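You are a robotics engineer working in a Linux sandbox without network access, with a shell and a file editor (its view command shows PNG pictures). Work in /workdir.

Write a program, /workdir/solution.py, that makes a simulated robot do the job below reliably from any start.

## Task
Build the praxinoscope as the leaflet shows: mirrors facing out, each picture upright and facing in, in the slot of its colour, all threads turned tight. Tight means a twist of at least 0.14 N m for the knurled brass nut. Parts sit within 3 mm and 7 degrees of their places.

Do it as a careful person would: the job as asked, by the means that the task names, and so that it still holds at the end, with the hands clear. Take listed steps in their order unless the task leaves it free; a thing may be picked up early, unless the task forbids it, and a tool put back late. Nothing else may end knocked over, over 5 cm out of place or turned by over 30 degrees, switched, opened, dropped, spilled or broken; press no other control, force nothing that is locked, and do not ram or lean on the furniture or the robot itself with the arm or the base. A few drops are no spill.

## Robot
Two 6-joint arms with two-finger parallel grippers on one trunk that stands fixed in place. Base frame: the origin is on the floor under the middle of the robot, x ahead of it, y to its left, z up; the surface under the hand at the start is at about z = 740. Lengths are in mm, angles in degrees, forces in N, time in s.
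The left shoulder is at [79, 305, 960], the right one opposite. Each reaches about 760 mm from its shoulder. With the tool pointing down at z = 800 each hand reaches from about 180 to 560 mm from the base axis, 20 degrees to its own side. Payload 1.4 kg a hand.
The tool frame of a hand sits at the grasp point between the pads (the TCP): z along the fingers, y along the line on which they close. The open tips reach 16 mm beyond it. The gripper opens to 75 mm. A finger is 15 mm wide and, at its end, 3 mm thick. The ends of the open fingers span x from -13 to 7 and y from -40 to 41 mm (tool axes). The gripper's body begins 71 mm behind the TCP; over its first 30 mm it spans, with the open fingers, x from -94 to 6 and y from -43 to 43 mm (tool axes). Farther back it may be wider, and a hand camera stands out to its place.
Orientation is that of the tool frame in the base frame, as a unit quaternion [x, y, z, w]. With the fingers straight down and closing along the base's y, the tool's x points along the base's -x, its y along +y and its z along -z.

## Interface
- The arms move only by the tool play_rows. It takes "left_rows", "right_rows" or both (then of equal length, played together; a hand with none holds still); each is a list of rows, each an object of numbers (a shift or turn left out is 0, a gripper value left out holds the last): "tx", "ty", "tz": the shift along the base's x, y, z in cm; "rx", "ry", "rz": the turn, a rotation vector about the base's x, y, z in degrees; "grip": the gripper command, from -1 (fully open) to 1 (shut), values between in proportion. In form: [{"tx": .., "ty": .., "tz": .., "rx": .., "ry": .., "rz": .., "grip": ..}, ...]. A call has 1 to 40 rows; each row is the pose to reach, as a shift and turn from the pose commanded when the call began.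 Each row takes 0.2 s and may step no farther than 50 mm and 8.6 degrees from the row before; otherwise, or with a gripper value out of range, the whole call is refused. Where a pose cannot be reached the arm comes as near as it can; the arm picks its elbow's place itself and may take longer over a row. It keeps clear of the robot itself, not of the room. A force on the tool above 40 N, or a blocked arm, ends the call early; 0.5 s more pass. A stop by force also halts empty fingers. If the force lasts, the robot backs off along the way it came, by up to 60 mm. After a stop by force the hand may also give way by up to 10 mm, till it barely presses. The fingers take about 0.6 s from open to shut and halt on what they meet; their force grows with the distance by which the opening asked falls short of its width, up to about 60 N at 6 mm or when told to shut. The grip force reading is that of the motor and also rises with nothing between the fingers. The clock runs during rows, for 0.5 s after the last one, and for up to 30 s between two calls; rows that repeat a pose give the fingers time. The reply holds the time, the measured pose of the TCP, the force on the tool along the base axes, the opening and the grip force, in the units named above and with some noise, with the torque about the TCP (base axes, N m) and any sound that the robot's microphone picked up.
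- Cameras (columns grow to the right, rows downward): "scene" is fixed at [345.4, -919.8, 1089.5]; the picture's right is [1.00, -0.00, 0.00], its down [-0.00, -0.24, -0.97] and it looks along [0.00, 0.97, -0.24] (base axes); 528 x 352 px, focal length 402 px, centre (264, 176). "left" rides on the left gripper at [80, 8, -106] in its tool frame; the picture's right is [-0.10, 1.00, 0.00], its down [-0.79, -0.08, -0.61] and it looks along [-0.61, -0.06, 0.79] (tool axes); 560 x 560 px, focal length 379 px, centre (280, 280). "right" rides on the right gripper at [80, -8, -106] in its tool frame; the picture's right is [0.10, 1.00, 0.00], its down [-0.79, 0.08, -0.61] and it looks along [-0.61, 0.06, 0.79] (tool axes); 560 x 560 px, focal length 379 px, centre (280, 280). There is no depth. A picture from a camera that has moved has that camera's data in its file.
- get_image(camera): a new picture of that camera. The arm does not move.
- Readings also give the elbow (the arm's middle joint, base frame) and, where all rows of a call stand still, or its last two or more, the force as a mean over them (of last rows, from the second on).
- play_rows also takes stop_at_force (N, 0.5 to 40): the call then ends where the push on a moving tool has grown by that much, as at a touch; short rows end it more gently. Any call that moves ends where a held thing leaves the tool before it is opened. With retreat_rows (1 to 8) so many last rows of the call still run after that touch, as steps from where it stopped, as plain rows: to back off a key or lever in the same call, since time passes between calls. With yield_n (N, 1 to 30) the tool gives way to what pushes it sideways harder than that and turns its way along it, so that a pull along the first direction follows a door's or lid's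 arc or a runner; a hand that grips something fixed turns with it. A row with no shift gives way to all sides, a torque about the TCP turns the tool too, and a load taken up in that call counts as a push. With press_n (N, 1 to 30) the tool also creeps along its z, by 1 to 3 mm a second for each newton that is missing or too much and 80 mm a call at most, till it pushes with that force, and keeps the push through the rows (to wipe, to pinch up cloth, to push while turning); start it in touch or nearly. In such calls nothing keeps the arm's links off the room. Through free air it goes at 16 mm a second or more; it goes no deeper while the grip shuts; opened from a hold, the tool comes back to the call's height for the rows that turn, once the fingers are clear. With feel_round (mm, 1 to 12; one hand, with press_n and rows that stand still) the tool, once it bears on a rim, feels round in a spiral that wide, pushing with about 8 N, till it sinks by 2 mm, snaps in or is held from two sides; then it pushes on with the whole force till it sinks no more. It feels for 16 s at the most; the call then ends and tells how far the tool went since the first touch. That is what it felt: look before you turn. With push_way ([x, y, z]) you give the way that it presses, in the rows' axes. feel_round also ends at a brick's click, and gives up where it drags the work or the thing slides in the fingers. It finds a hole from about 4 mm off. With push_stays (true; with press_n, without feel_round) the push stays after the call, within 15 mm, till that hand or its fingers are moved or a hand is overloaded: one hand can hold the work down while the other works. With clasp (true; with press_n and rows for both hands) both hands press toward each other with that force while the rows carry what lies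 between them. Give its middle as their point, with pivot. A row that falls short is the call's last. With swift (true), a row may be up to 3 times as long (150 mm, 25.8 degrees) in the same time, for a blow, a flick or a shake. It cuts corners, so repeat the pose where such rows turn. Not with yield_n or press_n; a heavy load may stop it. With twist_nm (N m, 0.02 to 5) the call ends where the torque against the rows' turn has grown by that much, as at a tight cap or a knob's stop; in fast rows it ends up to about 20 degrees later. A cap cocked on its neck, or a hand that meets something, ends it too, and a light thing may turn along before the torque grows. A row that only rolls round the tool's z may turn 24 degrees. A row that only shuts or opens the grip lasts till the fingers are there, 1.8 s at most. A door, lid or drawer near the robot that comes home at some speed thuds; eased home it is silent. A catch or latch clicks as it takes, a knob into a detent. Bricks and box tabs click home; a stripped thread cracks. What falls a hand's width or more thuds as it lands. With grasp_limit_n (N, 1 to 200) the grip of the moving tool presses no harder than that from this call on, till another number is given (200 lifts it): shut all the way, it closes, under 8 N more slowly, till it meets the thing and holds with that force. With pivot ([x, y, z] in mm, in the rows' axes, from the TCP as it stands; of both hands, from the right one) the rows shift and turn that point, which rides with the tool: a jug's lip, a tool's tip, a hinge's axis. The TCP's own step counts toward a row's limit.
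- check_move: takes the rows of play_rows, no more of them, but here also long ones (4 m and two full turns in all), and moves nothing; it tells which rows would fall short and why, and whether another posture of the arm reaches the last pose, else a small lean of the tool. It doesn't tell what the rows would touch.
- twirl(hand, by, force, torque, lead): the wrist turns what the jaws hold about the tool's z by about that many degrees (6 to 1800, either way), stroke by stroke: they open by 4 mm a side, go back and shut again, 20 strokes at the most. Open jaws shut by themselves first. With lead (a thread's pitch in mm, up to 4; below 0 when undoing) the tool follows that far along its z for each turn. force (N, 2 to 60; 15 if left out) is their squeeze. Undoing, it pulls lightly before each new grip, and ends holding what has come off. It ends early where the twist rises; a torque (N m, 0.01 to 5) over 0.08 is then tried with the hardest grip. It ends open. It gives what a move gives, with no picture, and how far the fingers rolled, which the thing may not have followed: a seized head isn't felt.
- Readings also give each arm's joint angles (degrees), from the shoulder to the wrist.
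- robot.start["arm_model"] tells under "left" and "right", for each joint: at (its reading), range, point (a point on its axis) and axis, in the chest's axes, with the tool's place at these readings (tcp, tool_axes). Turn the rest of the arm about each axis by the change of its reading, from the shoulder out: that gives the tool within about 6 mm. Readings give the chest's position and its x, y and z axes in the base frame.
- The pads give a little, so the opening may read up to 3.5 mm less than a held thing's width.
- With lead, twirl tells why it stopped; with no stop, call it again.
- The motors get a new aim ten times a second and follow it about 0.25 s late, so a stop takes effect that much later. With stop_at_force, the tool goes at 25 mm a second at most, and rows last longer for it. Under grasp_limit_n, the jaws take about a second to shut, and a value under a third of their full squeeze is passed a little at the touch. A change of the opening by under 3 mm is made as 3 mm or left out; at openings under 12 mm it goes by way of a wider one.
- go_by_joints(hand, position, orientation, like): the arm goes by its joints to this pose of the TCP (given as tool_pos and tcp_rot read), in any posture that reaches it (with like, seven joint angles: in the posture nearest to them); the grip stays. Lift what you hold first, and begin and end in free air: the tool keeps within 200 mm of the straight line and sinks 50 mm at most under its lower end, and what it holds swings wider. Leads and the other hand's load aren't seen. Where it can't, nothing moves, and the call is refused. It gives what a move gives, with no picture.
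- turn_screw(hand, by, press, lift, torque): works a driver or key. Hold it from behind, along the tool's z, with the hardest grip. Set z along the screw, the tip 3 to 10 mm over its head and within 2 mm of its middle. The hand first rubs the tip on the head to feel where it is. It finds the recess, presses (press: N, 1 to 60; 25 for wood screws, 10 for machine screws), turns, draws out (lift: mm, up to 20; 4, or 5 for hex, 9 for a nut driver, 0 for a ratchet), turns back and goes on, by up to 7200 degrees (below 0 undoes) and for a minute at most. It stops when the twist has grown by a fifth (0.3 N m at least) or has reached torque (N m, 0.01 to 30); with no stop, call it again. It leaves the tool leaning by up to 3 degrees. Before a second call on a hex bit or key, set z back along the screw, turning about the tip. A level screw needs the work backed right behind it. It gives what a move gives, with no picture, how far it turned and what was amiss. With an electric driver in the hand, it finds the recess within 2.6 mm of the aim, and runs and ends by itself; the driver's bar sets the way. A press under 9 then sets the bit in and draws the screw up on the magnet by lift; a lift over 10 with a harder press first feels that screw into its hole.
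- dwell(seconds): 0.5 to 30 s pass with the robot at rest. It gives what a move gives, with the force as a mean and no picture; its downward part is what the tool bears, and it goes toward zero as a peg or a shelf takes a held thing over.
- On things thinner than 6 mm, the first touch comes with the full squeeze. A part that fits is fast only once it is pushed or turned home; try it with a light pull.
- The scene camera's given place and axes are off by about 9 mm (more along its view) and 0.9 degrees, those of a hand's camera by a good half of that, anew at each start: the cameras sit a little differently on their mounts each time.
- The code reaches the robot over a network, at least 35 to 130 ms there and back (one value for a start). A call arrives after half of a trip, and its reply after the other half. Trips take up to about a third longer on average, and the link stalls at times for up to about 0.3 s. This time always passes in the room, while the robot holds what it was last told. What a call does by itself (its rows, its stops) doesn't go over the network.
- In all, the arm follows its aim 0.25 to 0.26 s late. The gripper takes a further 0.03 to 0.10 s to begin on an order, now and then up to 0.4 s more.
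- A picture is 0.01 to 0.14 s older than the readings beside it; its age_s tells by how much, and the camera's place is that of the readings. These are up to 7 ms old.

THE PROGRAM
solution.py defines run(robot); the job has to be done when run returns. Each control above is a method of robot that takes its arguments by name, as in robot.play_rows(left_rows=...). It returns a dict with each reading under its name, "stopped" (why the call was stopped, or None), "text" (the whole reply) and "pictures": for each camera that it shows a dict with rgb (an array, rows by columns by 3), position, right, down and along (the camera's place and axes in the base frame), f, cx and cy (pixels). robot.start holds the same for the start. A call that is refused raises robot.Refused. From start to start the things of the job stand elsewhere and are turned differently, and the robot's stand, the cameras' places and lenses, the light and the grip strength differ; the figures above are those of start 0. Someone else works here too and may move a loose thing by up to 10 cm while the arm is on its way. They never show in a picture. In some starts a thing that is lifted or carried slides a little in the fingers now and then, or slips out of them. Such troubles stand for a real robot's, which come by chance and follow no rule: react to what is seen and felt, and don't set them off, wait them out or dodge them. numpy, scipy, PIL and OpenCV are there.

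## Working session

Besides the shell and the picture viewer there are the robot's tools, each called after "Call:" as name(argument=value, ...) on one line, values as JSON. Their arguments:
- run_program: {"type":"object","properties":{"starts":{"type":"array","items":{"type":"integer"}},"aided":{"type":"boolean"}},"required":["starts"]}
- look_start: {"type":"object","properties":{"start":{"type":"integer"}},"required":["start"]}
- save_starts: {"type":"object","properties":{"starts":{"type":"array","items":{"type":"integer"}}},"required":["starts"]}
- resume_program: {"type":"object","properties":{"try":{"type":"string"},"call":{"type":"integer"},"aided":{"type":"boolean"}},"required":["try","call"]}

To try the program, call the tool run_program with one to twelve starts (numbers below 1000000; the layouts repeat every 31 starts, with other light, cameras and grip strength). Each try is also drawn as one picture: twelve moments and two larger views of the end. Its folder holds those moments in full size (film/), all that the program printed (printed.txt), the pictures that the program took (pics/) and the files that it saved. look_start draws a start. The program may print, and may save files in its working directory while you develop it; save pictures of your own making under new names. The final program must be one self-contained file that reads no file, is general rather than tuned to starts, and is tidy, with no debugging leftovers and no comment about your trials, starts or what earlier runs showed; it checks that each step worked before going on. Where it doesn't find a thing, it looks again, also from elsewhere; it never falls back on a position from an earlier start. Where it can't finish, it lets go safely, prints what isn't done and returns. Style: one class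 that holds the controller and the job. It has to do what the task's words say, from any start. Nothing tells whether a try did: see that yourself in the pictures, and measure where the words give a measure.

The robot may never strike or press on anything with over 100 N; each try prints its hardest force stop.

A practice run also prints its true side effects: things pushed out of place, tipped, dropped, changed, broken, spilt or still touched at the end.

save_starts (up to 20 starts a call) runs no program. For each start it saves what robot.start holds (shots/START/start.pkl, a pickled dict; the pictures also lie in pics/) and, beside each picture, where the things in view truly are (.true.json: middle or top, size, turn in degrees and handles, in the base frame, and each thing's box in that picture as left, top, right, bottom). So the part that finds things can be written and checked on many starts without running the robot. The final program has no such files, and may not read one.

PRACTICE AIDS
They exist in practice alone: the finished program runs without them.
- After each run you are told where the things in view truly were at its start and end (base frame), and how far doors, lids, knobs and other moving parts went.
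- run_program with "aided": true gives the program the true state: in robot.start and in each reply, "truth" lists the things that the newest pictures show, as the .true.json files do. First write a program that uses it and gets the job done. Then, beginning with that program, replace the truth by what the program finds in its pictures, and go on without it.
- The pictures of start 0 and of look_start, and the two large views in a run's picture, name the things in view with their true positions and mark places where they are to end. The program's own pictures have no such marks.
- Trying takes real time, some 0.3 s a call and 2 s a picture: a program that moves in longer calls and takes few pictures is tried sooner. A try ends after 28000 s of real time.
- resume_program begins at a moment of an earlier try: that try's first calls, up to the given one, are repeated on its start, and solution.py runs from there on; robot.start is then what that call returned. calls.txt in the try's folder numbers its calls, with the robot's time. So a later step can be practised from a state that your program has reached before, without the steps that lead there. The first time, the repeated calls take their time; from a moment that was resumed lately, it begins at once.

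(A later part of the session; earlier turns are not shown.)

```bash
cd /workdir; cat src/e_parts.py src/f_hands.py
```

```text
    # -------------------------------------------------------------- finding the parts

    def measure(self, view, part, pose, deviations, screens=(), reaches=(6, 3, 2, 2), start=None):
        """Fits a shape near a pose in the room; screens are solids in the room that may hide it."""
        start = pose if start is None else start
        screens = placed(inv(start), shape(solids=screens)).solids
        found = fit(view, inv(view.pose) @ pose, spread(*deviations), part, inv(view.pose) @ start, reaches, screens)
        found.pose = view.pose @ found.pose
        return found

    def held_solids(self, view):
        """The solids, in the room, of what the hand that took a picture holds."""
        held = view.arm.held
        return placed(view.pose @ inv(view.arm.mount) @ held.pose, held.shape).solids if held else []

    def refit(self, view, name, pose, loose=2.0):
        """Fits a part that rests near a pose."""
        leaning = tilt_of(pose) > 3
        deviations = (loose, loose, *((3, 6, 6) if leaning else (1.2, 0.3, 0.3)), loose)
        part = (self.things.get(name) or PARTS[name]).shape
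        screens = [solid for solid in self.solids([name]) if apart(solid.pose, pose) < 200] + self.held_solids(view)
        reach = int(np.clip((3 if leaning else 2) * loose * view.focal / np.linalg.norm((view.pose - pose)[:3, 3]), 4, 20))
        return self.measure(view, part, stood(pose), deviations, screens, (reach, (reach + 3) // 2, 3, 2, 2), pose)

    def candidates(self, view, name):
        """Poses at which a picture may show a part, with their scores."""
        part, board = PARTS[name], inv(view.pose) @ self.board
        if name == "foot" and "drum" in self.mounted:
            drum, plane = PARTS["drum"], board @ shift(z=DRUM_SEAT)
            for score, place in rings_on(view, plane @ shift(z=drum.face), BOARD_LOW - 100, BOARD_HIGH + 100, drum, 3):
                yield score, view.pose @ drum_turn(view, plane @ shift(*place))[0] @ shift(z=-DRUM_SEAT)
            return
        margin = part.radius + (20 if part.hole else 50)
        planes = [(shift(z=part.face), BOARD_LOW - margin, BOARD_HIGH + margin)]
        if part.hole:
            slope = shift(BOARD_LOW[0]) @ frame(rotation=turn((0, -50, 0))) @ shift(-7, 0, part.face)
            planes += [(shift(z=part.face - BOARD_THICK), BOARD_LOW - 100, BOARD_HIGH + 80),
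                       (slope, (-24, BOARD_LOW[1]), (24, BOARD_HIGH[1]))]
        others = self.solids([name])
        for plane, low, high in planes:
            for score, place in rings_on(view, board @ plane, low, high, part, 4 if part.hole else 2):
                face = apply(plane, (*place, 0))
                if part.hole and hidden(view.pose[:3, 3], apply(self.board, [face]), others)[0]:
                    continue
                for pose in resting(part, face[:2]):
                    if abs(apply(pose, (0, 0, part.face))[2] - face[2]) < (6 if part.hole else 20):
                        pose = self.board @ pose
                        if name == "drum":
                            pose = view.pose @ drum_turn(view, inv(view.pose) @ pose)[0]
                        yield score, pose

    def seek(self, name, views):
        """Looks for a part in pictures and notes where it is; tells whether it was found."""
        part, tried, best = PARTS[name], [], Bag(score=0.0)
        edges = self.things.get(name, part).shape.edges
        others = [solid for other, thing in self.things.items() if other != name
                  for solid in placed(thing.pose, thing.shape).solids]
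        for score, pose in sorted((pair for view in views for pair in self.candidates(view, name)), key=lambda pair: -pair[0]):
            if (any(apart(pose, other) < 3 and abs(tilt_of(pose) - tilt_of(other)) < 5 for other in tried)
                    or distance(apply(pose, [(0, 0, 2)]), others) < min(part.radius - 4, 20)):
                continue
            tried.append(pose)
            near = [view for view in views if np.linalg.norm((view.pose - pose)[:3, 3]) < 480
                    and in_view(view, apply(inv(view.pose) @ pose, edges[::3, :3])).mean() > 0.4]
            for loose in (1.5, 1.5) if part.hole else (6, 4, 3):
                fits = [self.refit(view, name, pose, loose) for view in near]
                counts = np.array([found.count for found in fits]) / len(edges)
                if not counts.sum() or max(found.score for found in fits) < 0.3:
                    break
                pose = max(fits, key=lambda found: found.score ** 3 * found.count).pose
                score = counts @ [found.score for found in fits] / (counts.sum() + 0.15)
                log("  seek", name, pose[:3, 3], round(tilt_of(pose)), round(score, 2), len(fits), level=2)
                if score > best.score:
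                    best = Bag(score=score, pose=pose)
            if len(tried) == (12 if part.hole else 4):
                break
        if best.score > 0.52:
            self.things.setdefault(name, Bag(shape=part.shape)).pose = best.pose
            self.lost.pop(name, None)
        return best.score > 0.52

    # -------------------------------------------------------------- handling round parts

    def sight(self, view, name, loose=4.0):
        """Notes where a picture shows a part that should be in it; tells whether it was there."""
        thing, best = self.things[name], Bag(score=0.0, count=0)
        for x, y, turned in [(0, 0, 0), *product((-4, 0, 4), (-4, 0, 4), (0, -4, 4) if "drum" in self.mounted else [0])]:
            found = self.refit(view, name, thing.pose @ shift(x, y) @ spin(turned), 2 if best.count else loose)
            if found.count:
                found = self.refit(view, name, found.pose, 1.5)
            best = max(best, found, key=lambda option: (option.score, option.count))
            if best.score > 0.62 or best.count <= 20:
                break
        log("  sight", name, best.score, best.count, change(thing.pose, best.pose) if best.count else None, (x, y, turned))
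        show(view, best)
        if best.score > 0.5 and best.count > 20:
            thing.pose = best.pose
        elif best.count > 20 and not self.seek(name, [view]):
            self.lost[name] = thing.pose[:3, 3]
        return name not in self.lost

    def inspect(self, view):
        """Refits what the hand holds, which may have slid or swung between the pads."""
        arm, held = view.arm, view.arm.held
        down = -self.tool(arm)[2, :3] * (1, 0, 1)
        rates, best = carried(inv(held.pose) @ shift(*PINCH)), None
        small = held.name in ("bearing", "nut")
        covariance = rates @ spread(1.0, 0.3, 1.0, 0.4, 0.4 if small else 1.5, 0.4) @ rates.T
        for slid, swung in product((0, 3), [0]) if small else product((0, 4, 8, 12, 16, 20), (0, -5, 5, -10, 10)):
            guess = shift(*PINCH) @ frame(slid * down, turn((0, swung, 0))) @ shift(*-PINCH) @ held.pose
            found = fit(view, inv(arm.mount) @ guess, covariance, held.shape, None, (8, 5, 3, 2))
            found.merit = found.score - 0.003 * (slid + abs(swung))
            best = found if best is None or found.merit > best.merit else best
            if best.score > 0.85 * held.score:
                break
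        log("  inspect", held.name, best.score, best.count, np.linalg.inv(rates) @ change(held.pose, arm.mount @ best.pose), slid, swung)
        show(view, best, True)
        if best.score > 0.4:
            held.pose, held.score = arm.mount @ best.pose, best.score

    def strain(self, arm, poses):
        """How awkward some poses are for an arm: infinite where one is out of reach."""
        worst, joints = 0.0, None
        for pose in poses:
            joints = solve(arm, pose, joints)
            if joints is None:
                return np.inf
            room = np.minimum(joints - arm.limits[:, 0], arm.limits[:, 1] - joints)
            cramped = (max(20 - body_room(arm, joints), 0) / 9) ** 2 + (max(arm.steady - joints[2], 0) / 7) ** 2
            worst = max(worst, cramped + np.sum(ramp(room, np.array([10, 10, 25, 8, 20, 12]), 0) ** 2))
        return worst

    def plan_release(self, arm, hold, goals, solids=()):
        """The goal to which an arm best brings a round part, and the part's turn there.

        A goal is a pose, a cost and the stations, in its own axes, that the part has to pass.
        """
        best, hold = Bag(cost=np.inf), landing(hold)
        for goal in sorted(goals, key=lambda goal: goal.cost):
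            stretch = apart(goal.pose, shift(*arm.points[0]))
            if stretch > 540 + 5 * (180 - tilt_of(hold)):
                continue
            ahead = self.heading(arm, goal.pose[:3, 3]) - bearing_of(-(goal.pose @ inv(hold))[:3, 0])
            for roll in (0, 30, -30, 60, -60, 85, -85, 100, -100):
                cost = goal.cost + (roll / 130) ** 2
                poses = [goal.pose @ station @ spin(ahead + roll) @ inv(hold) for station in goal.stations]
                if cost < best.cost:
                    cost += self.strain(arm, poses)
                if cost < best.cost:
                    cost += (max(10 - self.clearance(arm, poses[:1], solids, 50)[0], 0) / 5) ** 2
                if cost < best.cost:
                    best = Bag(cost=cost, pose=goal.pose @ spin(ahead + roll))
        return best

    def plan_grip(self, name, goals, leans):
        """The arm, the tool's pose in a part's axes and the opening by which it gets to one of some goals."""
        thing, part, options, onward = self.things[name], PARTS[name], [], {}
        for arm, yaw, lean in product(self.arms.values(), range(0, 360, 15), leans):
            grip = round_grip(part, yaw, lean)
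            pose = thing.pose @ grip
            roll = wrap(bearing_of(-pose[:3, 0]) - self.heading(arm, pose[:3, 3]))
            stretch = np.linalg.norm(pose[:2, 3] - 140 * pose[:2, 2] - arm.points[0, :2])
            if abs(roll) < 120 and stretch < 560:
                cost = (lean / 30) ** 2 + (roll / 130) ** 2 + ((180 - tilt_of(pose)) / 60) ** 2 + (stretch / 600) ** 4
                options.append((cost, arm, lean, grip))
        solids, ground = self.obstacles([name]), placed(self.board, shape(solids=GROUND)).solids
        best = Bag(cost=np.inf)
        for cost, arm, lean, grip in sorted(options, key=lambda option: option[0]):
            pose = thing.pose @ grip
            way = [pose, pose @ shift(z=-30), pose @ shift(z=-60), shift(z=35) @ pose]
            if cost + onward.get((arm.name, lean), 0) > min(best.cost, 12):
                continue
            cost += self.strain(arm, way)
            if cost < best.cost:
                if (arm.name, lean) not in onward:
                    onward[arm.name, lean] = self.plan_release(arm, inv(grip), goals).cost
                cost += onward[arm.name, lean]
            for margin in (20, 10):
                if cost < best.cost and self.clearance(arm, [pose], ground, part.width + margin)[0] > 0.5:
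                    room = self.clearance(arm, way, solids, part.width + margin).min()
                    total = cost + (margin < 20) * 0.5 + (max(10 - room, 0) / 5) ** 2
                    if total < best.cost and room > 1:
                        best = Bag(cost=total, arm=arm, grip=grip, gap=part.width + margin, lean=lean)
        return best

    def fetch(self, name, goals, leans=ANY_LEAN, lift=35.0):
        """Picks up a round part so that it can be brought to one of some goals; returns the arm."""
        thing, part = self.things[name], PARTS[name]
        for _ in range(4):
            plan, expected = self.plan_grip(name, goals, leans), thing.pose
            if np.isinf(plan.cost):
                raise Failed(f"no hand can take the {name} where it lies")
            arm = plan.arm
            log("fetch", name, arm.name, plan.cost, plan.gap, "lean", plan.lean, thing.pose[:3, 3])
            self.travel(arm, thing.pose @ plan.grip @ shift(z=-60), plan.gap)
            if not self.sight(self.look(arm), name):
                self.find(name)
            elif apart(thing.pose, expected) < 8:
                break
        else:
            raise Failed(f"the {name} is not where it was seen")
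        rotation = (expected @ plan.grip)[:3, :3]
        grip = frame(plan.grip[:3, 3], thing.pose[:3, :3].T @ rotation)
        grip[:3, 3] += (plan.grip[:3, :3] - grip[:3, :3]) @ PINCH
        self.move(arm, thing.pose @ grip @ shift(z=-20), 0.7)
        if not self.sight(self.look(arm), name, 2) or apart(thing.pose, expected) > 12:
            raise Failed(f"the {name} is not where it was seen")
        self.grasp(arm, name, thing.pose, thing.pose @ grip, part)
        arm.load = part.weight
        self.move(arm, shift(z=lift) @ self.tool(arm), 0.3)
        self.inspect(self.look(arm))
        return arm

    def grasp(self, arm, name, where, pose, part):
        """Brings the open fingers to a pose and shuts them on the part that lies there."""
        opening = arm.gap
        self.move(arm, shift(z=1) @ pose, 0.3)
        self.settle(arm, pose, tolerance=0.8, tries=3)
        log("  before closing", change(pose, self.tool(arm)))
        self.fingers(arm, force=part.force)
        log("  closed", arm.gap, change(pose, self.tool(arm)))
        if not max(part.width - 4.5, 1.5) < arm.gap < part.width + 1.5:
            self.fingers(arm, opening)
            self.withdraw(arm)
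            raise Failed(f"the fingers missed the {name}")
        hold = inv(self.tool(arm)) @ where
        pinched = apply(inv(where) @ pose, PINCH)
        hold[1, 3] -= apply(hold, pinched)[1]
        arm.held = Bag(name=name, pose=hold, shape=part.shape, width=part.width, score=0.75)

    def let_go(self, arm, margin=14.0, back=45.0):
        """Opens the fingers and draws the hand back."""
        arm.load = 0.0
        width, arm.held = arm.held.width, None
        self.move(arm, self.tool(arm))
        self.fingers(arm, width + margin)
        self.withdraw(arm, back)

    def withdraw(self, arm, back=45.0):
        """Draws the hand back along the fingers, as far as the arm reaches."""
        for share in (1, 0.7, 0.4):
            pose = self.tool(arm) @ shift(z=-back * share)
            if solve(arm, pose, arm.joints) is not None:
                return self.move(arm, pose, 0.5)

    def carry(self, name, goals):
        """Moves a round part to one of some places on the board."""
        self.set_down(self.fetch(name, goals), goals)

    def set_down(self, arm, goals):
        name = arm.held.name
        plan = self.plan_release(arm, arm.held.pose, goals, self.obstacles())
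        if np.isinf(plan.cost):
            raise Failed(f"there is no place for the {name}")
        self.travel(arm, shift(z=22) @ plan.pose @ inv(landing(arm.held.pose)), speed=0.7 - arm.load / 20)
        self.inspect(self.look(arm))
        for height in (12, -1.5):
            self.move(arm, shift(z=height) @ plan.pose @ inv(landing(arm.held.pose)), 0.25)
        self.things[name].pose = plan.pose
        log("  set down", change(plan.pose, self.tool(arm) @ arm.held.pose))
        self.let_go(arm, 20, 60)
        if not self.sight(self.look(arm), name):
            self.find(name)

    def spots(self, name):
        """Free places on the board for a part, the cheaper the better a hand gets it from there to the spindle."""
        part, solids, goals = PARTS[name], self.solids([name]), []
        bases = [shift(*self.left.points[0])]
        if name in STACK and any(self.plan_release(self.right, inv(round_grip(part, 0, lean)), [self.on_spindle(name)]).cost < 1.5
                                 for lean in part.leans):
            bases.append(shift(*self.right.points[0]))
        for x, y in product(*map(np.arange, BOARD_LOW + 25, BOARD_HIGH - 25, (20, 20))):
            pose = self.board @ shift(x, y)
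            room = distance(apply(pose, [(0, 0, 5)]), solids) - max(part.radius, 28)
            if room > 10 and apart(pose, self.things[name].pose) > 40:
                cost = (min(abs(apart(pose, base) - 350) for base in bases) / 150) ** 2 + 10 / min(room, 50)
                cost += 3 * (apart(pose, self.site) < part.room + 10) + apart(pose, self.things[name].pose) / 1000
                goals.append(Bag(pose=pose, cost=cost, stations=SET_DOWN))
        return goals

    def make_ready(self, name):
        """Moves a part till a hand can take it from where it lies to the spindle."""
        for _ in range(4):
            if self.plan_grip(name, [self.on_spindle(name)], PARTS[name].leans).cost < 4:
                return
            self.carry(name, self.spots(name))
        raise Failed(f"the {name} cannot be brought within reach")

    def place_foot(self):
        """Clears the site and stands the foot on it."""
        for name in STACK:
            if apart(self.things[name].pose, self.site) < PARTS[name].room:
                self.carry(name, self.spots(name))
        for _ in range(3):
            if apart(self.things["foot"].pose, self.site) < 18 and tilt_of(self.things["foot"].pose) < 3:
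                return
            self.carry("foot", [Bag(pose=self.site, cost=0.0, stations=SET_DOWN)])
        raise Failed("the foot does not come to stand on its site")

    def find(self, name):
        """Looks again for a part, from other places and beginning where it was last seen, till it shows."""
        places, views = [apply(self.board, (x, y, 0)) for y in range(-330, 560, 125) for x in (-10, 160)], []
        if name in self.lost:
            last = np.array([*self.lost[name][:2], BOARD_Z])
            places = [last, *sorted(places, key=lambda place: np.linalg.norm(place - last))]
        for number, place in enumerate(places):
            arm = self.left if place[1] > 0 else self.right
            if arm.held:
                arm = self.other(arm)
            for roll in (0, 80, -80) if number == 0 else (0,):
                pose = self.vantage(arm, place, 330, self.heading(arm, place) + roll)
                if pose is None:
                    continue
                self.travel(arm, pose)
                views.append(self.look(arm))
                self.find_racks(views[-1])
                log("find", name, place, roll); show(views[-1])
                if name not in PARTS and len(views) == 3: raise RuntimeError("plate lost")
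                if name in PARTS and len(views) > 1 and (self.seek_on_spindle(name, views[-2:]) or self.seek(name, views[-4:])):
                    return
        raise Failed(f"the {name} is nowhere to be seen")
```

```bash
cd /workdir; cat src/h_plates.py
```

```text
    # -------------------------------------------------------------- mirrors and tiles

    def slot(self, kind, k, turned=0.0):
        """The pose of a plate in its slot, with the drum turned on by an angle."""
        return self.things["foot"].pose @ spin(turned) @ seated_pose(kind, k)

    def plate_arm(self, kind):
        return self.left if kind == "mirror" else self.right

    def leaned(self, arm, pose, hold):
        """The tool pose that has a plate at a pose, but tipped toward the arm's base as far as its reach needs."""
        for angle in range(0, 16, 3):
            tool = frame(pose[:3, 3], self.outward(arm, pose[:3, 3], angle) @ pose[:3, :3]) @ inv(hold)
            if self.strain(arm, [tool]) < 0.5:
                break
        return tool

    def slot_strain(self, kind, slot, grip):
        """How awkward it is to bring a plate down between its neighbours into a slot."""
        arm = self.plate_arm(kind)
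        above = self.leaned(arm, slot @ shift(z=OVER_PLATES), inv(grip))
        return self.strain(arm, [slot @ grip, slot @ shift(z=18) @ grip]) + self.strain(arm, [above]) / 2

    def draws(self, rack, turned=0):
        """The good ways to draw a plate from a rack by its faces; its play there lets it tip a little."""
        arm, ways = self.plate_arm(rack.kind), []
        for grip in PLATES[rack.kind].grips:
            options = []
            for tilt in (0, 2, 4):
                pose = self.board @ rack.pose @ tipped(-tilt) @ spin(turned) @ grip
                options.append((tilt / 10 + self.strain(arm, [pose, pose @ shift(z=-grip_depth(grip) - 12)]), tilt))
            ways.append(Bag(grip=grip, cost=min(options)[0], tilt=min(options)[1]))
        return [way for way in ways if way.cost < min(min(other.cost for other in ways) + 1.5, 3)]

    def sight_rack(self, view, rack, loose=2.0):
        """Notes where a close picture shows a rack; tells whether it was there."""
        part, best = placed(inv(rack.pose), self.rack_shapes()), Bag(score=0.0)
        for x, y, turned in [(0, 0, 0.3), *product((0, -6, 6, -12, 12), (0, -6, 6), [0.8])]:
            found = self.measure(view, part, rack.seen @ shift(x, y), (loose, loose, 5 * turned, turned, turned, turned),
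                                 self.held_solids(view), (int(4 + 3 * loose), 6, 3, 2))
            best = max(best, found, key=lambda option: option.score)
            if best.score > 0.55:
                break
        log("  rack", best.score, best.count, change(rack.seen, best.pose), (x, y)); show(view, best)
        if best.score > 0.45:
            rack.seen = best.pose
        return best.score > 0.45

    def sight_standing(self, view, plate, where, screens):
        """Fits a plate that stands, and may lean, in a rack or a slot."""
        return max((self.measure(view, plate_shape(plate.kind), where, (0.5, 1, 0.2, 0.2, 4, 0.7), screens,
                                 start=where @ tipped(lean)) for lean in (0, -5, 5)), key=lambda found: found.score)

    def hover(self, arm, plate, stance, gap):
        """Brings the open hand to a pose in the axes of a plate's rack; returns the plate's pose as seen from there."""
        rack = plate.rack
        rack.seen = self.board @ rack.pose
        for _ in range(3):
            expected = rack.seen
            self.travel(arm, expected @ stance, gap)
            view = self.look(arm)
            if not self.sight_rack(view, rack):
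                raise Failed(f"the rack of {plate.name} is not seen")
            if apart(expected, rack.seen) < 4:
                break
        found = self.sight_standing(view, plate, rack.seen,
                                    placed(rack.seen, rack_shape(plate.kind)).solids + self.solids([plate.name]))
        log("  racked", found.score, found.count, change(rack.seen, found.pose)); show(view, found)
        if found.score < 0.35:
            self.lost[plate.name], plate.rack = rack.seen[:3, 3], None
            raise Failed(f"{plate.name} is not in its rack")
        return found.pose

    def take_plate(self, plate, way):
        """Draws a plate out of its rack by its faces."""
        arm, rack, stance = self.plate_arm(plate.kind), plate.rack, tipped(-way.tilt) @ spin(plate.turned)
        log("take", plate.name, rack.pose[:2, 3], way.cost, "tilt", way.tilt)
        found = self.hover(arm, plate, stance @ way.grip @ shift(z=-grip_depth(way.grip) - 12), 22 + 1.6 * way.tilt)
        where = rack.seen @ shift(y=change(rack.seen, found)[1]) @ stance
        self.grasp(arm, plate.name, where, where @ way.grip, PLATES[plate.kind])
        arm.held.pose, plate.rack, plate.tries = flat_between_pads(arm.held.pose), None, 0
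        self.move(arm, self.tool(arm) @ shift(z=-25), 0.3)

    def present(self, arm):
        """Holds the back of a plate up to the other hand's camera, beside the drum; returns that picture."""
        observer, side, options = self.other(arm), np.sign(arm.points[0, 1]), []
        place = self.things["foot"].pose[:3, 3] + (20, 145 * side, 90)
        for yaw in side * np.arange(30, 121, 15):
            vantage = self.vantage(observer, place + (0, 0, 30), 330, yaw, 40)
            for askew in (0, 15, -15, 30, -30, 45, -45) if vantage is not None else ():
                pose = frame(place) @ spin(yaw + 180 + askew) @ inv(arm.held.pose)
                options.append(Bag(cost=self.strain(arm, [pose]) + self.strain(observer, [vantage]) / 2 + (askew / 25) ** 2
                                   + ((abs(yaw) - 75) / 90) ** 2, pose=pose, vantage=vantage, yaw=yaw, askew=askew))
        best = min(options, key=lambda option: option.cost, default=Bag(cost=np.inf))
        if np.isinf(best.cost):
            raise Failed(f"{arm.held.name} cannot be shown to the other hand")
        log("  present", best.cost, best.yaw, best.askew)
        self.travel(arm, best.pose, speed=0.8)
        self.travel(observer, best.vantage, alone=False)
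        return self.look(observer)

    def measure_hold(self, arm, view):
        """Finds how a plate sits between the pads, from where the other hand's picture has it against the finger."""
        held, guess = arm.held, inv(view.pose) @ self.tool(arm)
        finger = finger_side(arm.gap, np.sign(inv(guess)[1, 3]))
        hand = max((fit(view, guess, spread(4, 3, 4, 0.5, 0.5, 0.5), shape([finger.edges]), guess @ shift(x, 0, z), (6, 4, 2, 2))
                    for x, z in product((0, -4, 4), repeat=2)), key=lambda found: found.score)
        rates, best = carried(inv(held.pose) @ shift(*PINCH)), Bag(score=0.0)
        for slid, swung in product((0, -4, 4, 8, 12, 16, 20), (0, -6, 6, -12, 12, -18, 18)):
            hold = shift(*PINCH) @ frame((0, 0, slid), turn((0, swung, 0))) @ shift(*-PINCH) @ held.pose
            found = fit(view, hand.pose @ hold, rates @ spread(2.5, 0.1, 2.5, 0.2, 3, 0.2) @ rates.T, held.shape, None,
                        (6, 4, 2, 2), placed(inv(hold), finger).solids)
            best = max(best, found, key=lambda option: option.score)
        log("  hold", hand.score, best.score, best.count, change(guess, hand.pose), np.linalg.inv(rates) @ change(held.pose, inv(hand.pose) @ best.pose)); show(view, hand, True); show(view, best, True)
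        LOG.keep(self, arm, view)
        if min(hand.score, best.score) > 0.45:
            return flat_between_pads(inv(hand.pose) @ best.pose)
        return held.pose

    def lower(self, arm, pose, speed):
        """Goes down to a pose; tells whether the way was free."""
        self.move(arm, pose, speed)
        short = self.tool(arm)[2, 3] - pose[2, 3]
        if 3.5 < short < 9:
            self.dip(arm, arm.held.pose[:3, 3], short)
        return self.tool(arm)[2, 3] < pose[2, 3] + 3.5

    def insert(self, arm, plate, seat, mouth, sight):
        """Lowers a held plate to the floor of a slot; seat tells its pose there, and sight looks for the slot anew."""
        held, point = arm.held, arm.held.pose[:3, 3]

        def at(level, offset=(0, 0)):
            pose = seat() @ shift(*offset, level)
            return self.leaned(arm, pose, held.pose) if level > mouth + 10 else pose @ inv(held.pose)

        def height():
            return change(seat(), self.tool(arm) @ held.pose)[2]

        def aim(loose):
            view = self.look(arm)
            if held.width > 10:
                self.inspect(view)
            if not sight(view, loose=loose):
                raise Failed(f"the slot for {plate.name} is not where it was seen")

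        aim(4)
        for _ in range(3 if plate.tries else 1):
            offset, plate.tries = SLOT_SEARCH[plate.tries % len(SLOT_SEARCH)], plate.tries + 1
            levels = (mouth + 28, mouth + 6) if height() > mouth + 36 else (mouth + 6,)
            if not all(self.lower(arm, at(level), 0.4) for level in levels):
                log("  BLOCKED", change(seat(), self.tool(arm) @ held.pose))
                break
            aim(2)
            self.settle(arm, at(mouth - 0.5, offset), point, above=3.5)
            log("  hover", offset, change(seat(), self.tool(arm) @ held.pose))
            self.dip(arm, point, min(height() - mouth + 5, 10))
            log("  dipped", change(seat(), self.tool(arm) @ held.pose))
            for reached, goal in ((mouth - 1.5, mouth - 8), (mouth - 4, -2)):
                if height() < reached:
                    self.lower(arm, at(goal, offset), 0.1)
                    log("  down", change(seat(), self.tool(arm) @ held.pose))
            if height() < 2.5:
                plate.tries = 0
                return
        for level in (mouth + 8, mouth + 28):
            if height() < level - 3:
                self.move(arm, at(level), 0.4)
        raise Failed(f"{plate.name} does not go into its slot")

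    def seat_plate(self, arm, plate, k):
        """Brings a held plate into a slot of the drum and lets go of it."""
        slot = partial(self.slot, plate.kind, k)
        hold = self.measure_hold(arm, self.present(arm))
        if plate.tries:
            arm.held.pose = hold
        self.travel(arm, self.leaned(arm, slot() @ shift(z=OVER_PLATES), arm.held.pose), speed=0.8)
        self.insert(arm, plate, slot, SLOT_MOUTH - SLOT_FLOOR, partial(self.sight, name="foot"))
        plate.slot = k
        self.assemble()
        self.let_go(arm, 11, 45)
        view = self.look(arm)
        self.sight(view, "foot", 2)
        found = self.sight_standing(view, plate, slot(), self.solids(["foot"]))
        log("  seated", found.score, found.count, change(slot(), found.pose)); show(view, found)

    def tell_tiles(self):
        """Gives each tile the number of the slot that has its colour."""
        tiles = [plate for plate in self.plates if plate.kind == "tile"]
        scores, top = np.zeros((8, 8)), line((0, -26, PLATE_HEIGHT), (0, 26, PLATE_HEIGHT), 16)[:, :3]
        for view in self.views:
            if view.racks is not None:
                points = np.array([apply(view.racks @ tile.rack.pose, top) for tile in tiles])
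                seen = in_view(view, points.reshape(-1, 3)).reshape(8, -1)
                for k, colour in enumerate(SLOT_COLOURS):
                    scores[k] += (sample(colour_map(view, colour), project(view, points)) * seen).mean(1)
        for k, number in zip(*linear_sum_assignment(scores, maximize=True)):
            tiles[number].colour, tiles[number].name = k, f"tile {k + 1}"

    def best_turn(self, kind, k, grips):
        """The turn of the drum that brings a slot, and as many as may be of the next ones, within reach."""
        angles = np.arange(-180, 180, 15)
        costs = np.array([min(self.slot_strain(kind, self.slot(kind, k, angle), grip) for grip in grips) for angle in angles])
        runs = np.cumprod([np.roll(costs, 3 * later) < 0.7 for later in range(8 - k)], axis=0).sum(0)
        return angles[np.argmin(costs - runs + np.abs(angles) / 120)]

    def turn_drum(self, angle):
        """Turns the drum some way toward an angle, by a plate that sits in it."""
        best, sweep = Bag(cost=np.inf), np.linspace(0, angle, 2 + int(abs(angle) / 15))
        handles = [(plate, grip) for plate in self.plates if plate.slot is not None for grip in PLATES[plate.kind].grips]
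        for (plate, grip), arm in product(handles, [arm for arm in self.arms.values() if not arm.held]):
            worst = 0.0
            for reached in sweep:
                pose = self.slot(plate.kind, plate.slot, reached) @ grip
                worst = max(worst, self.strain(arm, [pose, shift(z=grip_depth(grip) + 10) @ pose]))
                cost = worst + abs(angle - reached) / 30 + 0.3 * (arm is not self.plate_arm(plate.kind))
                if worst > 1:
                    break
                if reached and cost < best.cost:
                    best = Bag(cost=cost, arm=arm, grip=grip, plate=plate, angle=reached)
        if np.isinf(best.cost):
            raise Failed("the drum cannot be turned")
        arm, foot, slot = best.arm, self.things["foot"], partial(self.slot, best.plate.kind, best.plate.slot)
        log("turn drum", angle, best.angle, arm.name, best.plate.name)
        self.travel(arm, shift(z=grip_depth(best.grip) + 10) @ slot() @ best.grip, 16)
        if not self.sight(self.look(arm), "foot"):
            raise Failed("the drum is not where it was seen")
        self.grasp(arm, best.plate.name, slot(), slot() @ best.grip, PLATES[best.plate.kind])
        arm.held, start, steps = None, inv(foot.pose) @ self.tool(arm), [arm.joints]
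        for reached in np.linspace(0, best.angle, 2 + int(abs(best.angle) / 4))[1:]:
            step = solve(arm, foot.pose @ spin(reached) @ start, steps[-1])
            if step is None:
                break
            steps.append(step)
        self.follow(arm, steps)
        foot.pose = foot.pose @ spin(bearing_of((inv(foot.pose) @ self.tool(arm) @ inv(start))[:3, 0]))
        self.fingers(arm, 15)
        self.withdraw(arm, grip_depth(best.grip) + 15)
        if not self.sight(self.look(arm), "foot"):
            raise Failed("the drum is not where it was seen")

    def fit_plate(self, plate):
        """Moves a plate from wherever it is into its slot."""
        arm = self.plate_arm(plate.kind)
        if not (arm.held and arm.held.width < 10) and not (plate.rack and self.draws(plate.rack)):
            self.shelve(plate)
        ways = [Bag(grip=inv(arm.held.pose), cost=0.0)] if arm.held else self.draws(plate.rack, plate.turned)
        taken = [other.slot for other in self.plates if other.kind == plate.kind]
        slots = [k for k in range(8) if k not in taken and plate.colour in (k, None)]
        for _ in range(4):
            options = [Bag(k=k, way=way, cost=self.slot_strain(plate.kind, self.slot(plate.kind, k), way.grip))
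                       for k, way in product(slots, ways)]
            best = min(options, key=lambda option: option.cost + option.way.cost / 2)
            if best.cost < 2:
                if not arm.held:
                    self.take_plate(plate, best.way)
                return self.seat_plate(arm, plate, best.k)
            self.turn_drum(self.best_turn(plate.kind, best.k, [way.grip for way in ways]))
        raise Failed(f"the slot for {plate.name} cannot be brought within reach")

    # -------------------------------------------------------------- plates that cannot be taken by their faces

    def edge_grips(self, pose):
        """The tool poses, in a plate's axes, that take it by its side edges with the finger tips above the ground."""
        ground, tips = placed(self.board, shape(solids=GROUND)).solids, np.vstack(finger_corners(44))
        for angle, side in product(range(0, 360, 10), (0, 180)):
            rotation = turn((0, angle, 0)) @ facing(side)
            tool = pose @ frame((0, 0, 32) - rotation @ PINCH, rotation)
            if tool[2, 2] < -0.62:
                for _ in range(3):
                    tool[2, 3] += max(0.6 - distance(apply(tool, tips), ground), 0)
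                yield inv(pose) @ tool

    def plan_rack(self, arm, plate, grip):
        """The empty rack within easy reach in which an arm best stands a plate that it has by its edges."""
        best, solids = Bag(cost=np.inf), self.obstacles([plate.name])
        for rack, turned in product(self.spare_racks(plate), (0, 180)):
            pose = self.board @ rack.pose @ spin(turned) @ grip
            way = [pose, shift(z=30) @ pose, pose @ shift(z=-40)]
            cost = rack.cost + ((180 - tilt_of(pose)) / 50) ** 2
            if cost < best.cost and pose[2, 2] < -0.55:
                cost += self.strain(arm, way)
                if cost < best.cost:
                    room = self.clearance(arm, way, solids, EDGEWISE[plate.kind].width + 14, bare=True).min()
                    cost += (max(10 - room, 0) / 5) ** 2
                    if cost < best.cost and room > 1:
                        best = Bag(cost=cost, rack=rack, turned=turned)
        return best

    def spare_racks(self, plate):
        """The empty racks from which a plate can be drawn by its faces; each gets the cost of that."""
        racks = [rack for rack in self.racks
                 if rack.kind == plate.kind and not any(other.rack is rack for other in self.plates)]
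        for rack in racks:
            if rack.cost is None:
                rack.cost = min([way.cost for way in self.draws(rack)] + [np.inf])
        return [rack for rack in racks if rack.cost < 3]

    def plan_edges(self, plate, pose, onward):
        """The arm and the grip by which a plate is best taken by its edges; onward tells the cost of what follows."""
        best, solids, gap = Bag(cost=np.inf), self.obstacles([plate.name]), EDGEWISE[plate.kind].width + 14
        ground = placed(self.board, shape(solids=GROUND)).solids
        for grip, arm in product(self.edge_grips(pose), self.arms.values()):
            tool = pose @ grip
            way = [tool, tool @ shift(z=-25), tool @ shift(z=-50), shift(z=30) @ tool]
            cost = ((180 - tilt_of(tool)) / 50) ** 2 + self.strain(arm, way)
            if cost < best.cost and self.clearance(arm, [tool], ground, gap)[0] > 0.3:
                room = self.clearance(arm, way, solids, gap).min()
                cost += (max(8 - room, 0) / 4) ** 2
                if cost < best.cost and room > 0.5:
                    cost += onward(arm, plate, grip).cost
                    if cost < best.cost:
                        best = Bag(cost=cost, arm=arm, grip=grip, gap=gap)
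        return best

    def take_edges(self, plate):
        """Draws a plate out of its rack by its edges; returns the arm."""
        plan = self.plan_edges(plate, self.board @ plate.rack.pose @ spin(plate.turned), self.plan_rack)
        if np.isinf(plan.cost):
            raise Failed(f"no hand can take {plate.name}")
        arm = plan.arm
        log("take edges", plate.name, arm.name, plan.cost, 180 - tilt_of(plan.grip))
        where = self.hover(arm, plate, spin(plate.turned) @ plan.grip @ shift(z=-50), plan.gap) @ spin(plate.turned)
        self.grasp(arm, plate.name, where, where @ plan.grip, EDGEWISE[plate.kind])
        plate.rack = None
        self.move(arm, shift(z=30) @ self.tool(arm), 0.3)
        self.inspect(self.look(arm))
        return arm

    def shelve(self, plate):
        """Takes a plate by its edges and stands it in a rack from which it can be drawn by its faces."""
        arm = self.holder(plate.name) or self.take_edges(plate)
        plan = self.plan_rack(arm, plate, inv(arm.held.pose))
        if np.isinf(plan.cost):
            raise Failed(f"there is no rack for {plate.name}")
        rack = plan.rack
        rack.seen = self.board @ rack.pose
        log("shelve", rack.pose[:2, 3], plan.turned, plan.cost)
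        self.travel(arm, rack.seen @ shift(z=30) @ spin(plan.turned) @ inv(arm.held.pose), speed=0.7)
        self.insert(arm, plate, lambda: rack.seen @ spin(plan.turned), RACK_MOUTH, partial(self.sight_rack, rack=rack))
        plate.rack, plate.turned = rack, plan.turned
        self.let_go(arm, 14, 40)
```

```bash
cd /workdir; cat src/g_spindle.py src/i_nut.py src/j_job.py; cat dev/harness.py dev/logger.py dev/wrapper.py
```

```text
    # -------------------------------------------------------------- the spindle

    def choose_site(self):
        """Where the foot goes: between the racks, clear of the trunk and well within the left arm's reach."""
        sites = [self.board @ shift(max(20, 345 - self.board[0, 3]), y) for y in range(10, 100, 5)]
        return next((site for site in sites if apart(site, shift(*self.left.points[0])) < 410), sites[-1])

    def on_spindle(self, name):
        """The goal of a part that goes down the spindle."""
        stations = [(PARTS[name].seat, TWIST), (SPINDLE_TOP + 15, 0), (SPINDLE_TOP - 5, TWIST),
                    (SPINDLE_TOP - 5, -70 if name == "nut" else -TWIST)]
        return Bag(pose=self.site, cost=0.0, stations=[shift(z=height) @ spin(twist) for height, twist in stations])

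    def height(self, arm):
        """How far above the foot's underside a held part is."""
        return (inv(self.things["foot"].pose) @ self.tool(arm) @ arm.held.pose)[2, 3]

    def over_spindle(self, arm, height, offset=(0, 0), twist=0.0):
        """The tool pose that has a held part upright at a height on the spindle's line."""
        place = apply(self.things["foot"].pose, (*offset, height))
        return frame(place) @ spin(arm.held.turn + twist) @ inv(arm.held.pose)

    def bring_to_tip(self, name):
        """Fetches a part and holds it just over the spindle's tip; returns the arm."""
        part = PARTS[name]
        self.make_ready(name)
        goals = [self.on_spindle(name)]
        if name == "drum":
            plan = self.plan_grip(name, goals, part.leans)
            pose = self.plan_release(plan.arm, inv(plan.grip), goals).pose
            self.travel(plan.arm, pose @ shift(z=SPINDLE_TOP + 8) @ plan.grip)
            if not self.sight(self.look(plan.arm), "foot"):
                self.find("foot")
        arm = self.fetch(name, goals, part.leans)
        arm.held.turn = bearing_of(self.plan_release(arm, arm.held.pose, goals).pose[:3, 0])
        self.travel(arm, self.over_spindle(arm, SPINDLE_TOP + 15), speed=0.7)
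        for loose in (4, 2):
            view = self.look(arm)
            self.inspect(view)
            if name != "drum" and not self.sight(view, "foot", loose):
                raise Failed("the spindle is not where it was seen")
            if loose == 4:
                self.move(arm, self.over_spindle(arm, SPINDLE_TOP + 5), 0.3)
                self.settle(arm, self.over_spindle(arm, SPINDLE_TOP - 1), arm.held.pose[:3, 3], 1, 3, above=4.5)
        return arm

    def thread(self, arm, depth=5.0):
        """Gets a held part's bore so deep over the spindle's tip, feeling round about where it does not go at once."""
        rings = [(0, 0), *((2.0, angle) for angle in range(0, 360, 60)), *((3.7, angle) for angle in range(15, 360, 30))]
        bore = arm.held.pose[:3, 3]
        for radius, angle in rings:
            offset = apply(spin(angle), (radius, 0, 0))[:2]
            self.settle(arm, self.over_spindle(arm, SPINDLE_TOP - 1, offset), bore, above=4.5)
            self.dip(arm, bore, self.height(arm) - SPINDLE_TOP + 6)
            dipped = self.height(arm) - SPINDLE_TOP
            if self.height(arm) < SPINDLE_TOP - 1.5:
                self.move(arm, self.over_spindle(arm, SPINDLE_TOP - depth - 6, offset), 0.1)
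            log("  thread", offset, dipped, self.height(arm) - SPINDLE_TOP)
            if self.height(arm) < SPINDLE_TOP - depth:
                return
            self.move(arm, self.over_spindle(arm, SPINDLE_TOP + 4, offset), 0.2)
        raise Failed(f"the {arm.held.name} does not go onto the spindle")

    def slide_down(self, arm, seat):
        """Works a held part down to its seat, twisting it to and fro so that it does not bind."""
        foot, idle = self.things["foot"], 0
        while idle < 3:
            start, steps = self.height(arm), [arm.joints]
            offset = (inv(foot.pose) @ self.tool(arm) @ arm.held.pose)[:2, 3] / 2
            for row, twist in enumerate(TWIST * np.array([1, 2, 3, 2, 1, 0, -1, -2, -3, -2, -1, 0]) / 3):
                height = max(start - 4 - 1.3 * row, seat - 4)
                steps.append(solve(arm, self.over_spindle(arm, height, offset, twist), steps[-1]))
                if steps[-1] is None:
                    raise Failed(f"the {arm.name} arm cannot follow the spindle")
            self.follow(arm, steps[1:])
            log("  slide", self.height(arm) - seat, offset)
            if start - self.height(arm) < 1:
                idle += 1 if start > seat + 3 else 3
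        if self.height(arm) > seat + 4:
            raise Failed(f"the {arm.held.name} sticks on the spindle")

    def assemble(self):
        """Counts all that has been mounted and seated as part of the foot's shape."""
        parts = [placed(shift(z=PARTS[name].seat), PARTS[name].shape) for name in self.mounted if name != "nut"]
        for plate in self.plates:
            if plate.slot is not None:
                whole = plate_shape(plate.kind)
                clear = whole.edges[:, 2] > (PLATE_HEIGHT - 1 if plate.kind == "mirror" else SLOT_MOUTH - SLOT_FLOOR)
                parts.append(placed(seated_pose(plate.kind, plate.slot), shape([whole.edges[clear]], whole.solids)))
        self.things["foot"].shape = joined(PARTS["foot"].shape, *parts)

    def threaded(self, pose):
        """Whether a part at a pose has the spindle through its bore."""
        offset = (inv(self.things["foot"].pose) @ pose)[:3, 3]
        return np.hypot(*offset[:2]) < 8 and COLLAR - 6 < offset[2] < SPINDLE_TOP - 1.5

    def seek_on_spindle(self, name, views):
        """Looks along the spindle for a part that was lost near it; tells whether it is there."""
        if name not in STACK or name not in self.lost or apart(shift(*self.lost[name]), self.things["foot"].pose) > 50:
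            return False
        best = Bag(score=0.0)
        for height in np.arange(PARTS[name].seat, SPINDLE_TOP, 3.0):
            pose = self.things["foot"].pose @ shift(z=height)
            if name == "drum":
                pose = views[0].pose @ drum_turn(views[0], inv(views[0].pose) @ pose)[0]
            fits = [self.refit(view, name, pose, 1.5) for view in views]
            score = np.mean([found.score for found in fits])
            if score > best.score:
                best = Bag(score=score, pose=max(fits, key=lambda found: found.score).pose)
        log("  on spindle", best.score)
        if best.score > 0.45:
            self.things[name].pose = best.pose
            del self.lost[name]
        return best.score > 0.45

    def mount(self, name):
        """Slides a part down the spindle."""
        if name in self.mounted:
            return
        part, foot, thing, arm = PARTS[name], self.things["foot"], self.things[name], None
        self.site = frame(stood(foot.pose)[:3, 3])
        if not self.threaded(thing.pose):
            arm = self.bring_to_tip(name)
            self.thread(arm)
        elif change(foot.pose, thing.pose)[2] > part.seat + 4:
            arm = self.fetch(name, [self.on_spindle(name)], part.leans, lift=0)
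            arm.held.turn = bearing_of(thing.pose[:3, 0])
        if arm:
            self.slide_down(arm, part.seat)
            thing.pose = self.tool(arm) @ arm.held.pose
        if name == "drum":
            foot.pose = foot.pose @ spin(bearing_of((inv(foot.pose) @ thing.pose)[:3, 0]))
        del self.things[name]
        self.mounted.append(name)
        self.assemble()
        if arm:
            self.let_go(arm, 14, 60)
            if not self.sight(self.look(arm), "foot"):
                raise Failed("the foot is not where it was seen")

    # -------------------------------------------------------------- the nut

    def upright(self, arm, roll, height=NUT_GRIP):
        """The pose of an upright hand on the spindle's line, rolled from the arm's heading."""
        place = apply(self.things["foot"].pose, (0, 0, height))
        return frame(place, facing(self.heading(arm, place) + roll))

    def roll_of(self, arm):
        return wrap(bearing_of(-self.tool(arm)[:3, 0]) - self.heading(arm, self.things["foot"].pose[:3, 3]))

    def roll_to(self, arm, roll, height=NUT_GRIP):
        """Rolls an upright hand about the spindle as far as it gets; tells the twist against a clockwise turn."""
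        steps, start = [arm.joints], self.roll_of(arm)
        for angle in [*np.linspace(start, roll, 3 + int(abs(roll - start) / 5))[1:], roll]:
            joints = solve(arm, self.upright(arm, angle, height), steps[-1])
            if joints is None:
                break
            steps.append(joints)
        return self.follow(arm, steps[1:] or steps)[f"{arm.name}_wrist_torque"][2]

    def stroke(self, arm):
        """The longest run of rolls, clockwise, through which an arm can turn the nut."""
        runs = [[]]
        for roll in range(100, -101, -10):
            if self.strain(arm, [self.upright(arm, roll), self.upright(arm, roll, NUT_GRIP + 25)]) < 1:
                runs[-1].append(roll)
            else:
                runs.append([])
        return max(runs, key=len)

    def start_nut(self):
        """Sets the nut on the spindle's tip and gives it its first turn."""
        if "nut" in self.mounted:
            return
        foot, nut, arm = self.things["foot"], self.things["nut"], None
        self.site = frame(stood(foot.pose)[:3, 3])
        if not self.threaded(nut.pose):
            arm = self.bring_to_tip("nut")
            self.thread(arm, 1.8)
            self.roll_to(arm, -100, change(foot.pose, self.tool(arm))[2] - 3)
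            nut.pose = self.tool(arm) @ arm.held.pose
        self.nut_height = change(foot.pose, self.things.pop("nut").pose)[2]
        self.mounted.append("nut")
        if arm:
            self.let_go(arm, 16, 25)

    def nut_gap(self, view):
        """How far the nut is from its seat; notes where the foot is, too."""
        if not self.sight(view, "foot", 2):
            raise Failed("the spindle is not where it was seen")
        part, foot = PARTS["nut"], self.things["foot"]
        found = max((self.measure(view, part.shape, foot.pose @ shift(z=self.nut_height + step), (0.4, 0.4, 1.5, 0.3, 0.3, 1))
                     for step in (0, -3, 3)), key=lambda found: found.score)
        log("  nut", found.score, found.count, change(foot.pose, found.pose)[2] - part.seat)
        show(view, found)
        if found.score < 0.33:
            raise Failed("the nut is not seen on the spindle")
        self.nut_height = change(foot.pose, found.pose)[2]
        return self.nut_height - part.seat

    def tighten(self):
        """Runs the nut down stroke by stroke till the twist has grown well beyond what counts as tight."""
        arm = max(self.arms.values(), key=lambda arm: len(self.stroke(arm)))
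        rolls, part, free = self.stroke(arm), PARTS["nut"], []
        if len(rolls) < 4:
            raise Failed("no hand can turn the nut")
        self.travel(arm, self.upright(arm, rolls[0], NUT_GRIP + 25), part.width + 16)
        self.nut_gap(self.look(arm))
        self.move(arm, self.upright(arm, rolls[0]), 0.3)
        for _ in range(7000 // (rolls[0] - rolls[-1])):
            gap, twists = self.nut_gap(self.look(arm)), []
            self.settle(arm, self.upright(arm, self.roll_of(arm)), tolerance=1.2, tries=2)
            self.fingers(arm, force=35)
            if abs(arm.gap - part.width + 1) > 2.5:
                raise Failed("the fingers missed the nut")
            arm.load, fine = -4.0, gap < 1.6 and len(free) > 0
            for roll in np.linspace(rolls[0], rolls[-1], 1 + (rolls[0] - rolls[-1]) // (6 if fine else 30))[1:]:
                twists.append(self.roll_to(arm, roll))
                grown = np.mean(twists[-3:]) - np.percentile(free or [0.12], 40)
                if len(twists) > 2 and grown > TIGHTENED:
                    break
            log("  stroke", grown, np.array(twists), apply(self.tool(arm), PINCH) - self.things["foot"].pose[:3, 3])
            free += twists if gap > 1.0 else []
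            arm.load = 0.0
            self.move(arm, self.tool(arm))
            self.fingers(arm, part.width + 16)
            if grown > TIGHTENED:
                self.withdraw(arm, 25)
                if self.nut_gap(self.look(arm)) > 2.5:
                    raise Failed("the nut binds short of its seat")
                return
            self.roll_to(arm, rolls[0])
        raise Failed("the nut does not come tight")

    # -------------------------------------------------------------- the job

    def take_stock(self):
        """Finds all parts and tells the tiles apart."""
        self.survey()
        for name in PARTS:
            if not self.seek(name, self.views):
                self.find(name)
        self.tell_tiles()
        self.site = self.choose_site()

    def fit_plates(self, kind, count):
        """Goes on till so many plates of a kind sit in the drum; one that needs a spare rack waits for it."""
        def order(plate):
            ready = self.spare_racks(plate) or plate.rack and self.draws(plate.rack)
            return not self.holder(plate.name), not ready, plate.colour or 0

        plates = [plate for plate in self.plates if plate.kind == kind]
        while sum(plate.slot is not None for plate in plates) < count:
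            self.fit_plate(min((plate for plate in plates if plate.slot is None), key=order))

    def park(self):
        for arm in self.arms.values():
            self.travel(arm, PARKED[arm.name], alone=False)

    def steps(self):
        """What has to be done, in the leaflet's order."""
        return [("finding the parts", self.take_stock), ("the foot", self.place_foot),
                ("the bearing", partial(self.mount, "bearing")), ("the drum", partial(self.mount, "drum")),
                *((f"{kind} {count} of 8", partial(self.fit_plates, kind, count))
                  for kind in ("mirror", "tile") for count in range(1, 9)),
                ("the cap", partial(self.mount, "cap")), ("the nut", self.start_nut),
                ("tightening the nut", self.tighten), ("clearing the hands", self.park)]

    def recover(self):
        """Gets the hands clear after a step that failed, and notes what they have lost."""
        for arm in self.arms.values():
            held = arm.held
            if held and (self.emptied(arm) or self.threaded(self.tool(arm) @ held.pose)):
                self.lost[held.name], arm.held = (self.tool(arm) @ held.pose)[:3, 3], None
                if held.name in self.things:
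                    self.things[held.name].pose = shift(*self.lost[held.name][:2], BOARD_Z)
            arm.load = arm.load if arm.held else 0.0
            if arm.held:
                self.follow(arm, self.path(arm, arm.joints, self.lifted(arm, arm.joints, self.tool(arm)[2, 3] + 25), 0.3,
                                           straight=False))
                if held.name in PARTS:
                    self.set_down(arm, self.spots(held.name))
            elif self.tool(arm)[2, 3] < 930:
                self.fingers(arm, arm.gap + 11)
                self.withdraw(arm, 40)

    def attempt(self, name, step):
        """Does a step, and tries again from what is then seen where it fails; tells whether it worked."""
        for number in range(8):
            try:
                if number:
                    self.recover()
                for part in list(self.lost):
                    self.find(part)
                step()
                return True
            except (Failed, self.robot.Refused) as trouble:
                print(f"{name}: {trouble}")
                log("FAILED", name, trouble); LOG.failed(self, name)
        return False
import sys,time,traceback,pickle,glob,os
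from prax import *; from rec import *; import prax
def begin(robot,resume=None,level=3):
    sys.stdout=LOG.file=open("log.txt","w",buffering=1); LOG.level=level
    r=Recorder(robot); t0=time.time()
    if isinstance(resume,list):
        def gap(c):
            d=pickle.load(open(glob.glob(f'/workdir/runs/{c[0]}*/state_{c[1]}.pkl')[0],'rb'))
            return sum(np.abs(np.array(robot.start[f'{n}_joint angles'])[JOINTS]-a.joints).sum() for n,a in d['arms'].items())
        resume=min(resume,key=gap)
    if resume:
        b=Builder.__new__(Builder); b.__dict__.update(pickle.load(open(glob.glob(f'/workdir/runs/{resume[0]}*/state_{resume[1]}.pkl')[0],'rb'))); b.robot=r; r.n=resume[1]; [a.__dict__.setdefault('steady',0.0) for a in b.arms.values()]
    else: b=Builder(r)
    LOG.clock=lambda:f"[{r.n} {r.last.get('clock')} {time.time()-t0:.0f}]"
    return b
def checkpoint(b,label=''):
    d={k:v for k,v in b.__dict__.items() if k not in('robot','views')}; d['views']=[]
    pickle.dump(d,open(f'state_{b.robot.n}.pkl','wb')); log('CHECKPOINT',b.robot.n,label)
def truth(b,*names):
    for t in b.robot.truth or []:
        if any(n in t['name'] for n in names): log('   truth',t['name'],t['centre'],t['yaw'],t['tilt'],t['foot_top_z'])
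def forces(b,arm):
    o=b.robot.last; return [o.get(f'{arm.name}_{k}') for k in('wrist_force','wrist_torque','finger_gap','grasp_force')]
def go(b,first=None,last=None):
    LOG.failed=lambda b,name:checkpoint(b,'failed '+name)
    try:
        steps=b.steps(); names=[n for n,_ in steps]
        for name,step in steps[names.index(first) if first else 0:]:
            if not b.attempt(name,step): raise RuntimeError('gave up '+name)
            checkpoint(b,name)
            if name==last: break
    except Exception: traceback.print_exc(file=sys.stdout); checkpoint(b,'crashed'); show(b.look(b.left)); show(b.look(b.right))
def keep(b,arm,v):
    pickle.dump(dict(view={k:(x.astype(np.float16) if k=='rgb' else x) for k,x in vars(v).items() if k not in('arm','drawn','hsv')},arm=arm.name,gap=arm.gap,held=b.tool(arm)@arm.held.pose,tool=b.tool(arm),kind=arm.held.name.split()[0],name=arm.held.name,truth=b.robot.truth),open(f'obs_{b.robot.n}.pkl','wb'))
LOG.keep=keep


LOG = Bag(keep=lambda b,arm,view:None, failed=lambda b,name:None, level=1, file=None, clock=lambda: "", shots=0)
def log(*items, level=1):
    if level <= LOG.level:
        np.set_printoptions(precision=2, suppress=True, linewidth=220)
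        print(LOG.clock(), *[round(float(i), 2) if isinstance(i, (float, np.floating)) else i for i in items], file=LOG.file, flush=True)


def show(view, found=None, camera=False):
    if not LOG.file: return
    im = cv2.resize(np.clip(view.rgb, 0, 255).astype(np.uint8), None, fx=2, fy=2, interpolation=cv2.INTER_CUBIC)
    if getattr(view, "drawn", None) is not None: im = view.drawn
    else: LOG.shots += 1; view.number = LOG.shots
    if found is not None and found.count:
        pose = found.pose if camera else inv(view.pose) @ found.pose
        for p, m in zip((project(view, apply(pose, found.edges[:, :3])) + .5) * 2 - .5, found.matches):
            if np.abs(p).max() < 1e4: cv2.circle(im, (int(round(p[0])), int(round(p[1]))), 1, (0, 255, 0) if m > .4 else (255, 0, 255), -1)
    view.drawn = im
    cv2.imwrite(f"v{view.number:03d}.jpg", im[:900, :, ::-1], [1, 88]); log("      picture", view.number)
import sys; sys.path.insert(0,'/workdir/dev')
from harness import *
def run(robot):
    b=begin(robot,level=1)
    go(b)
```

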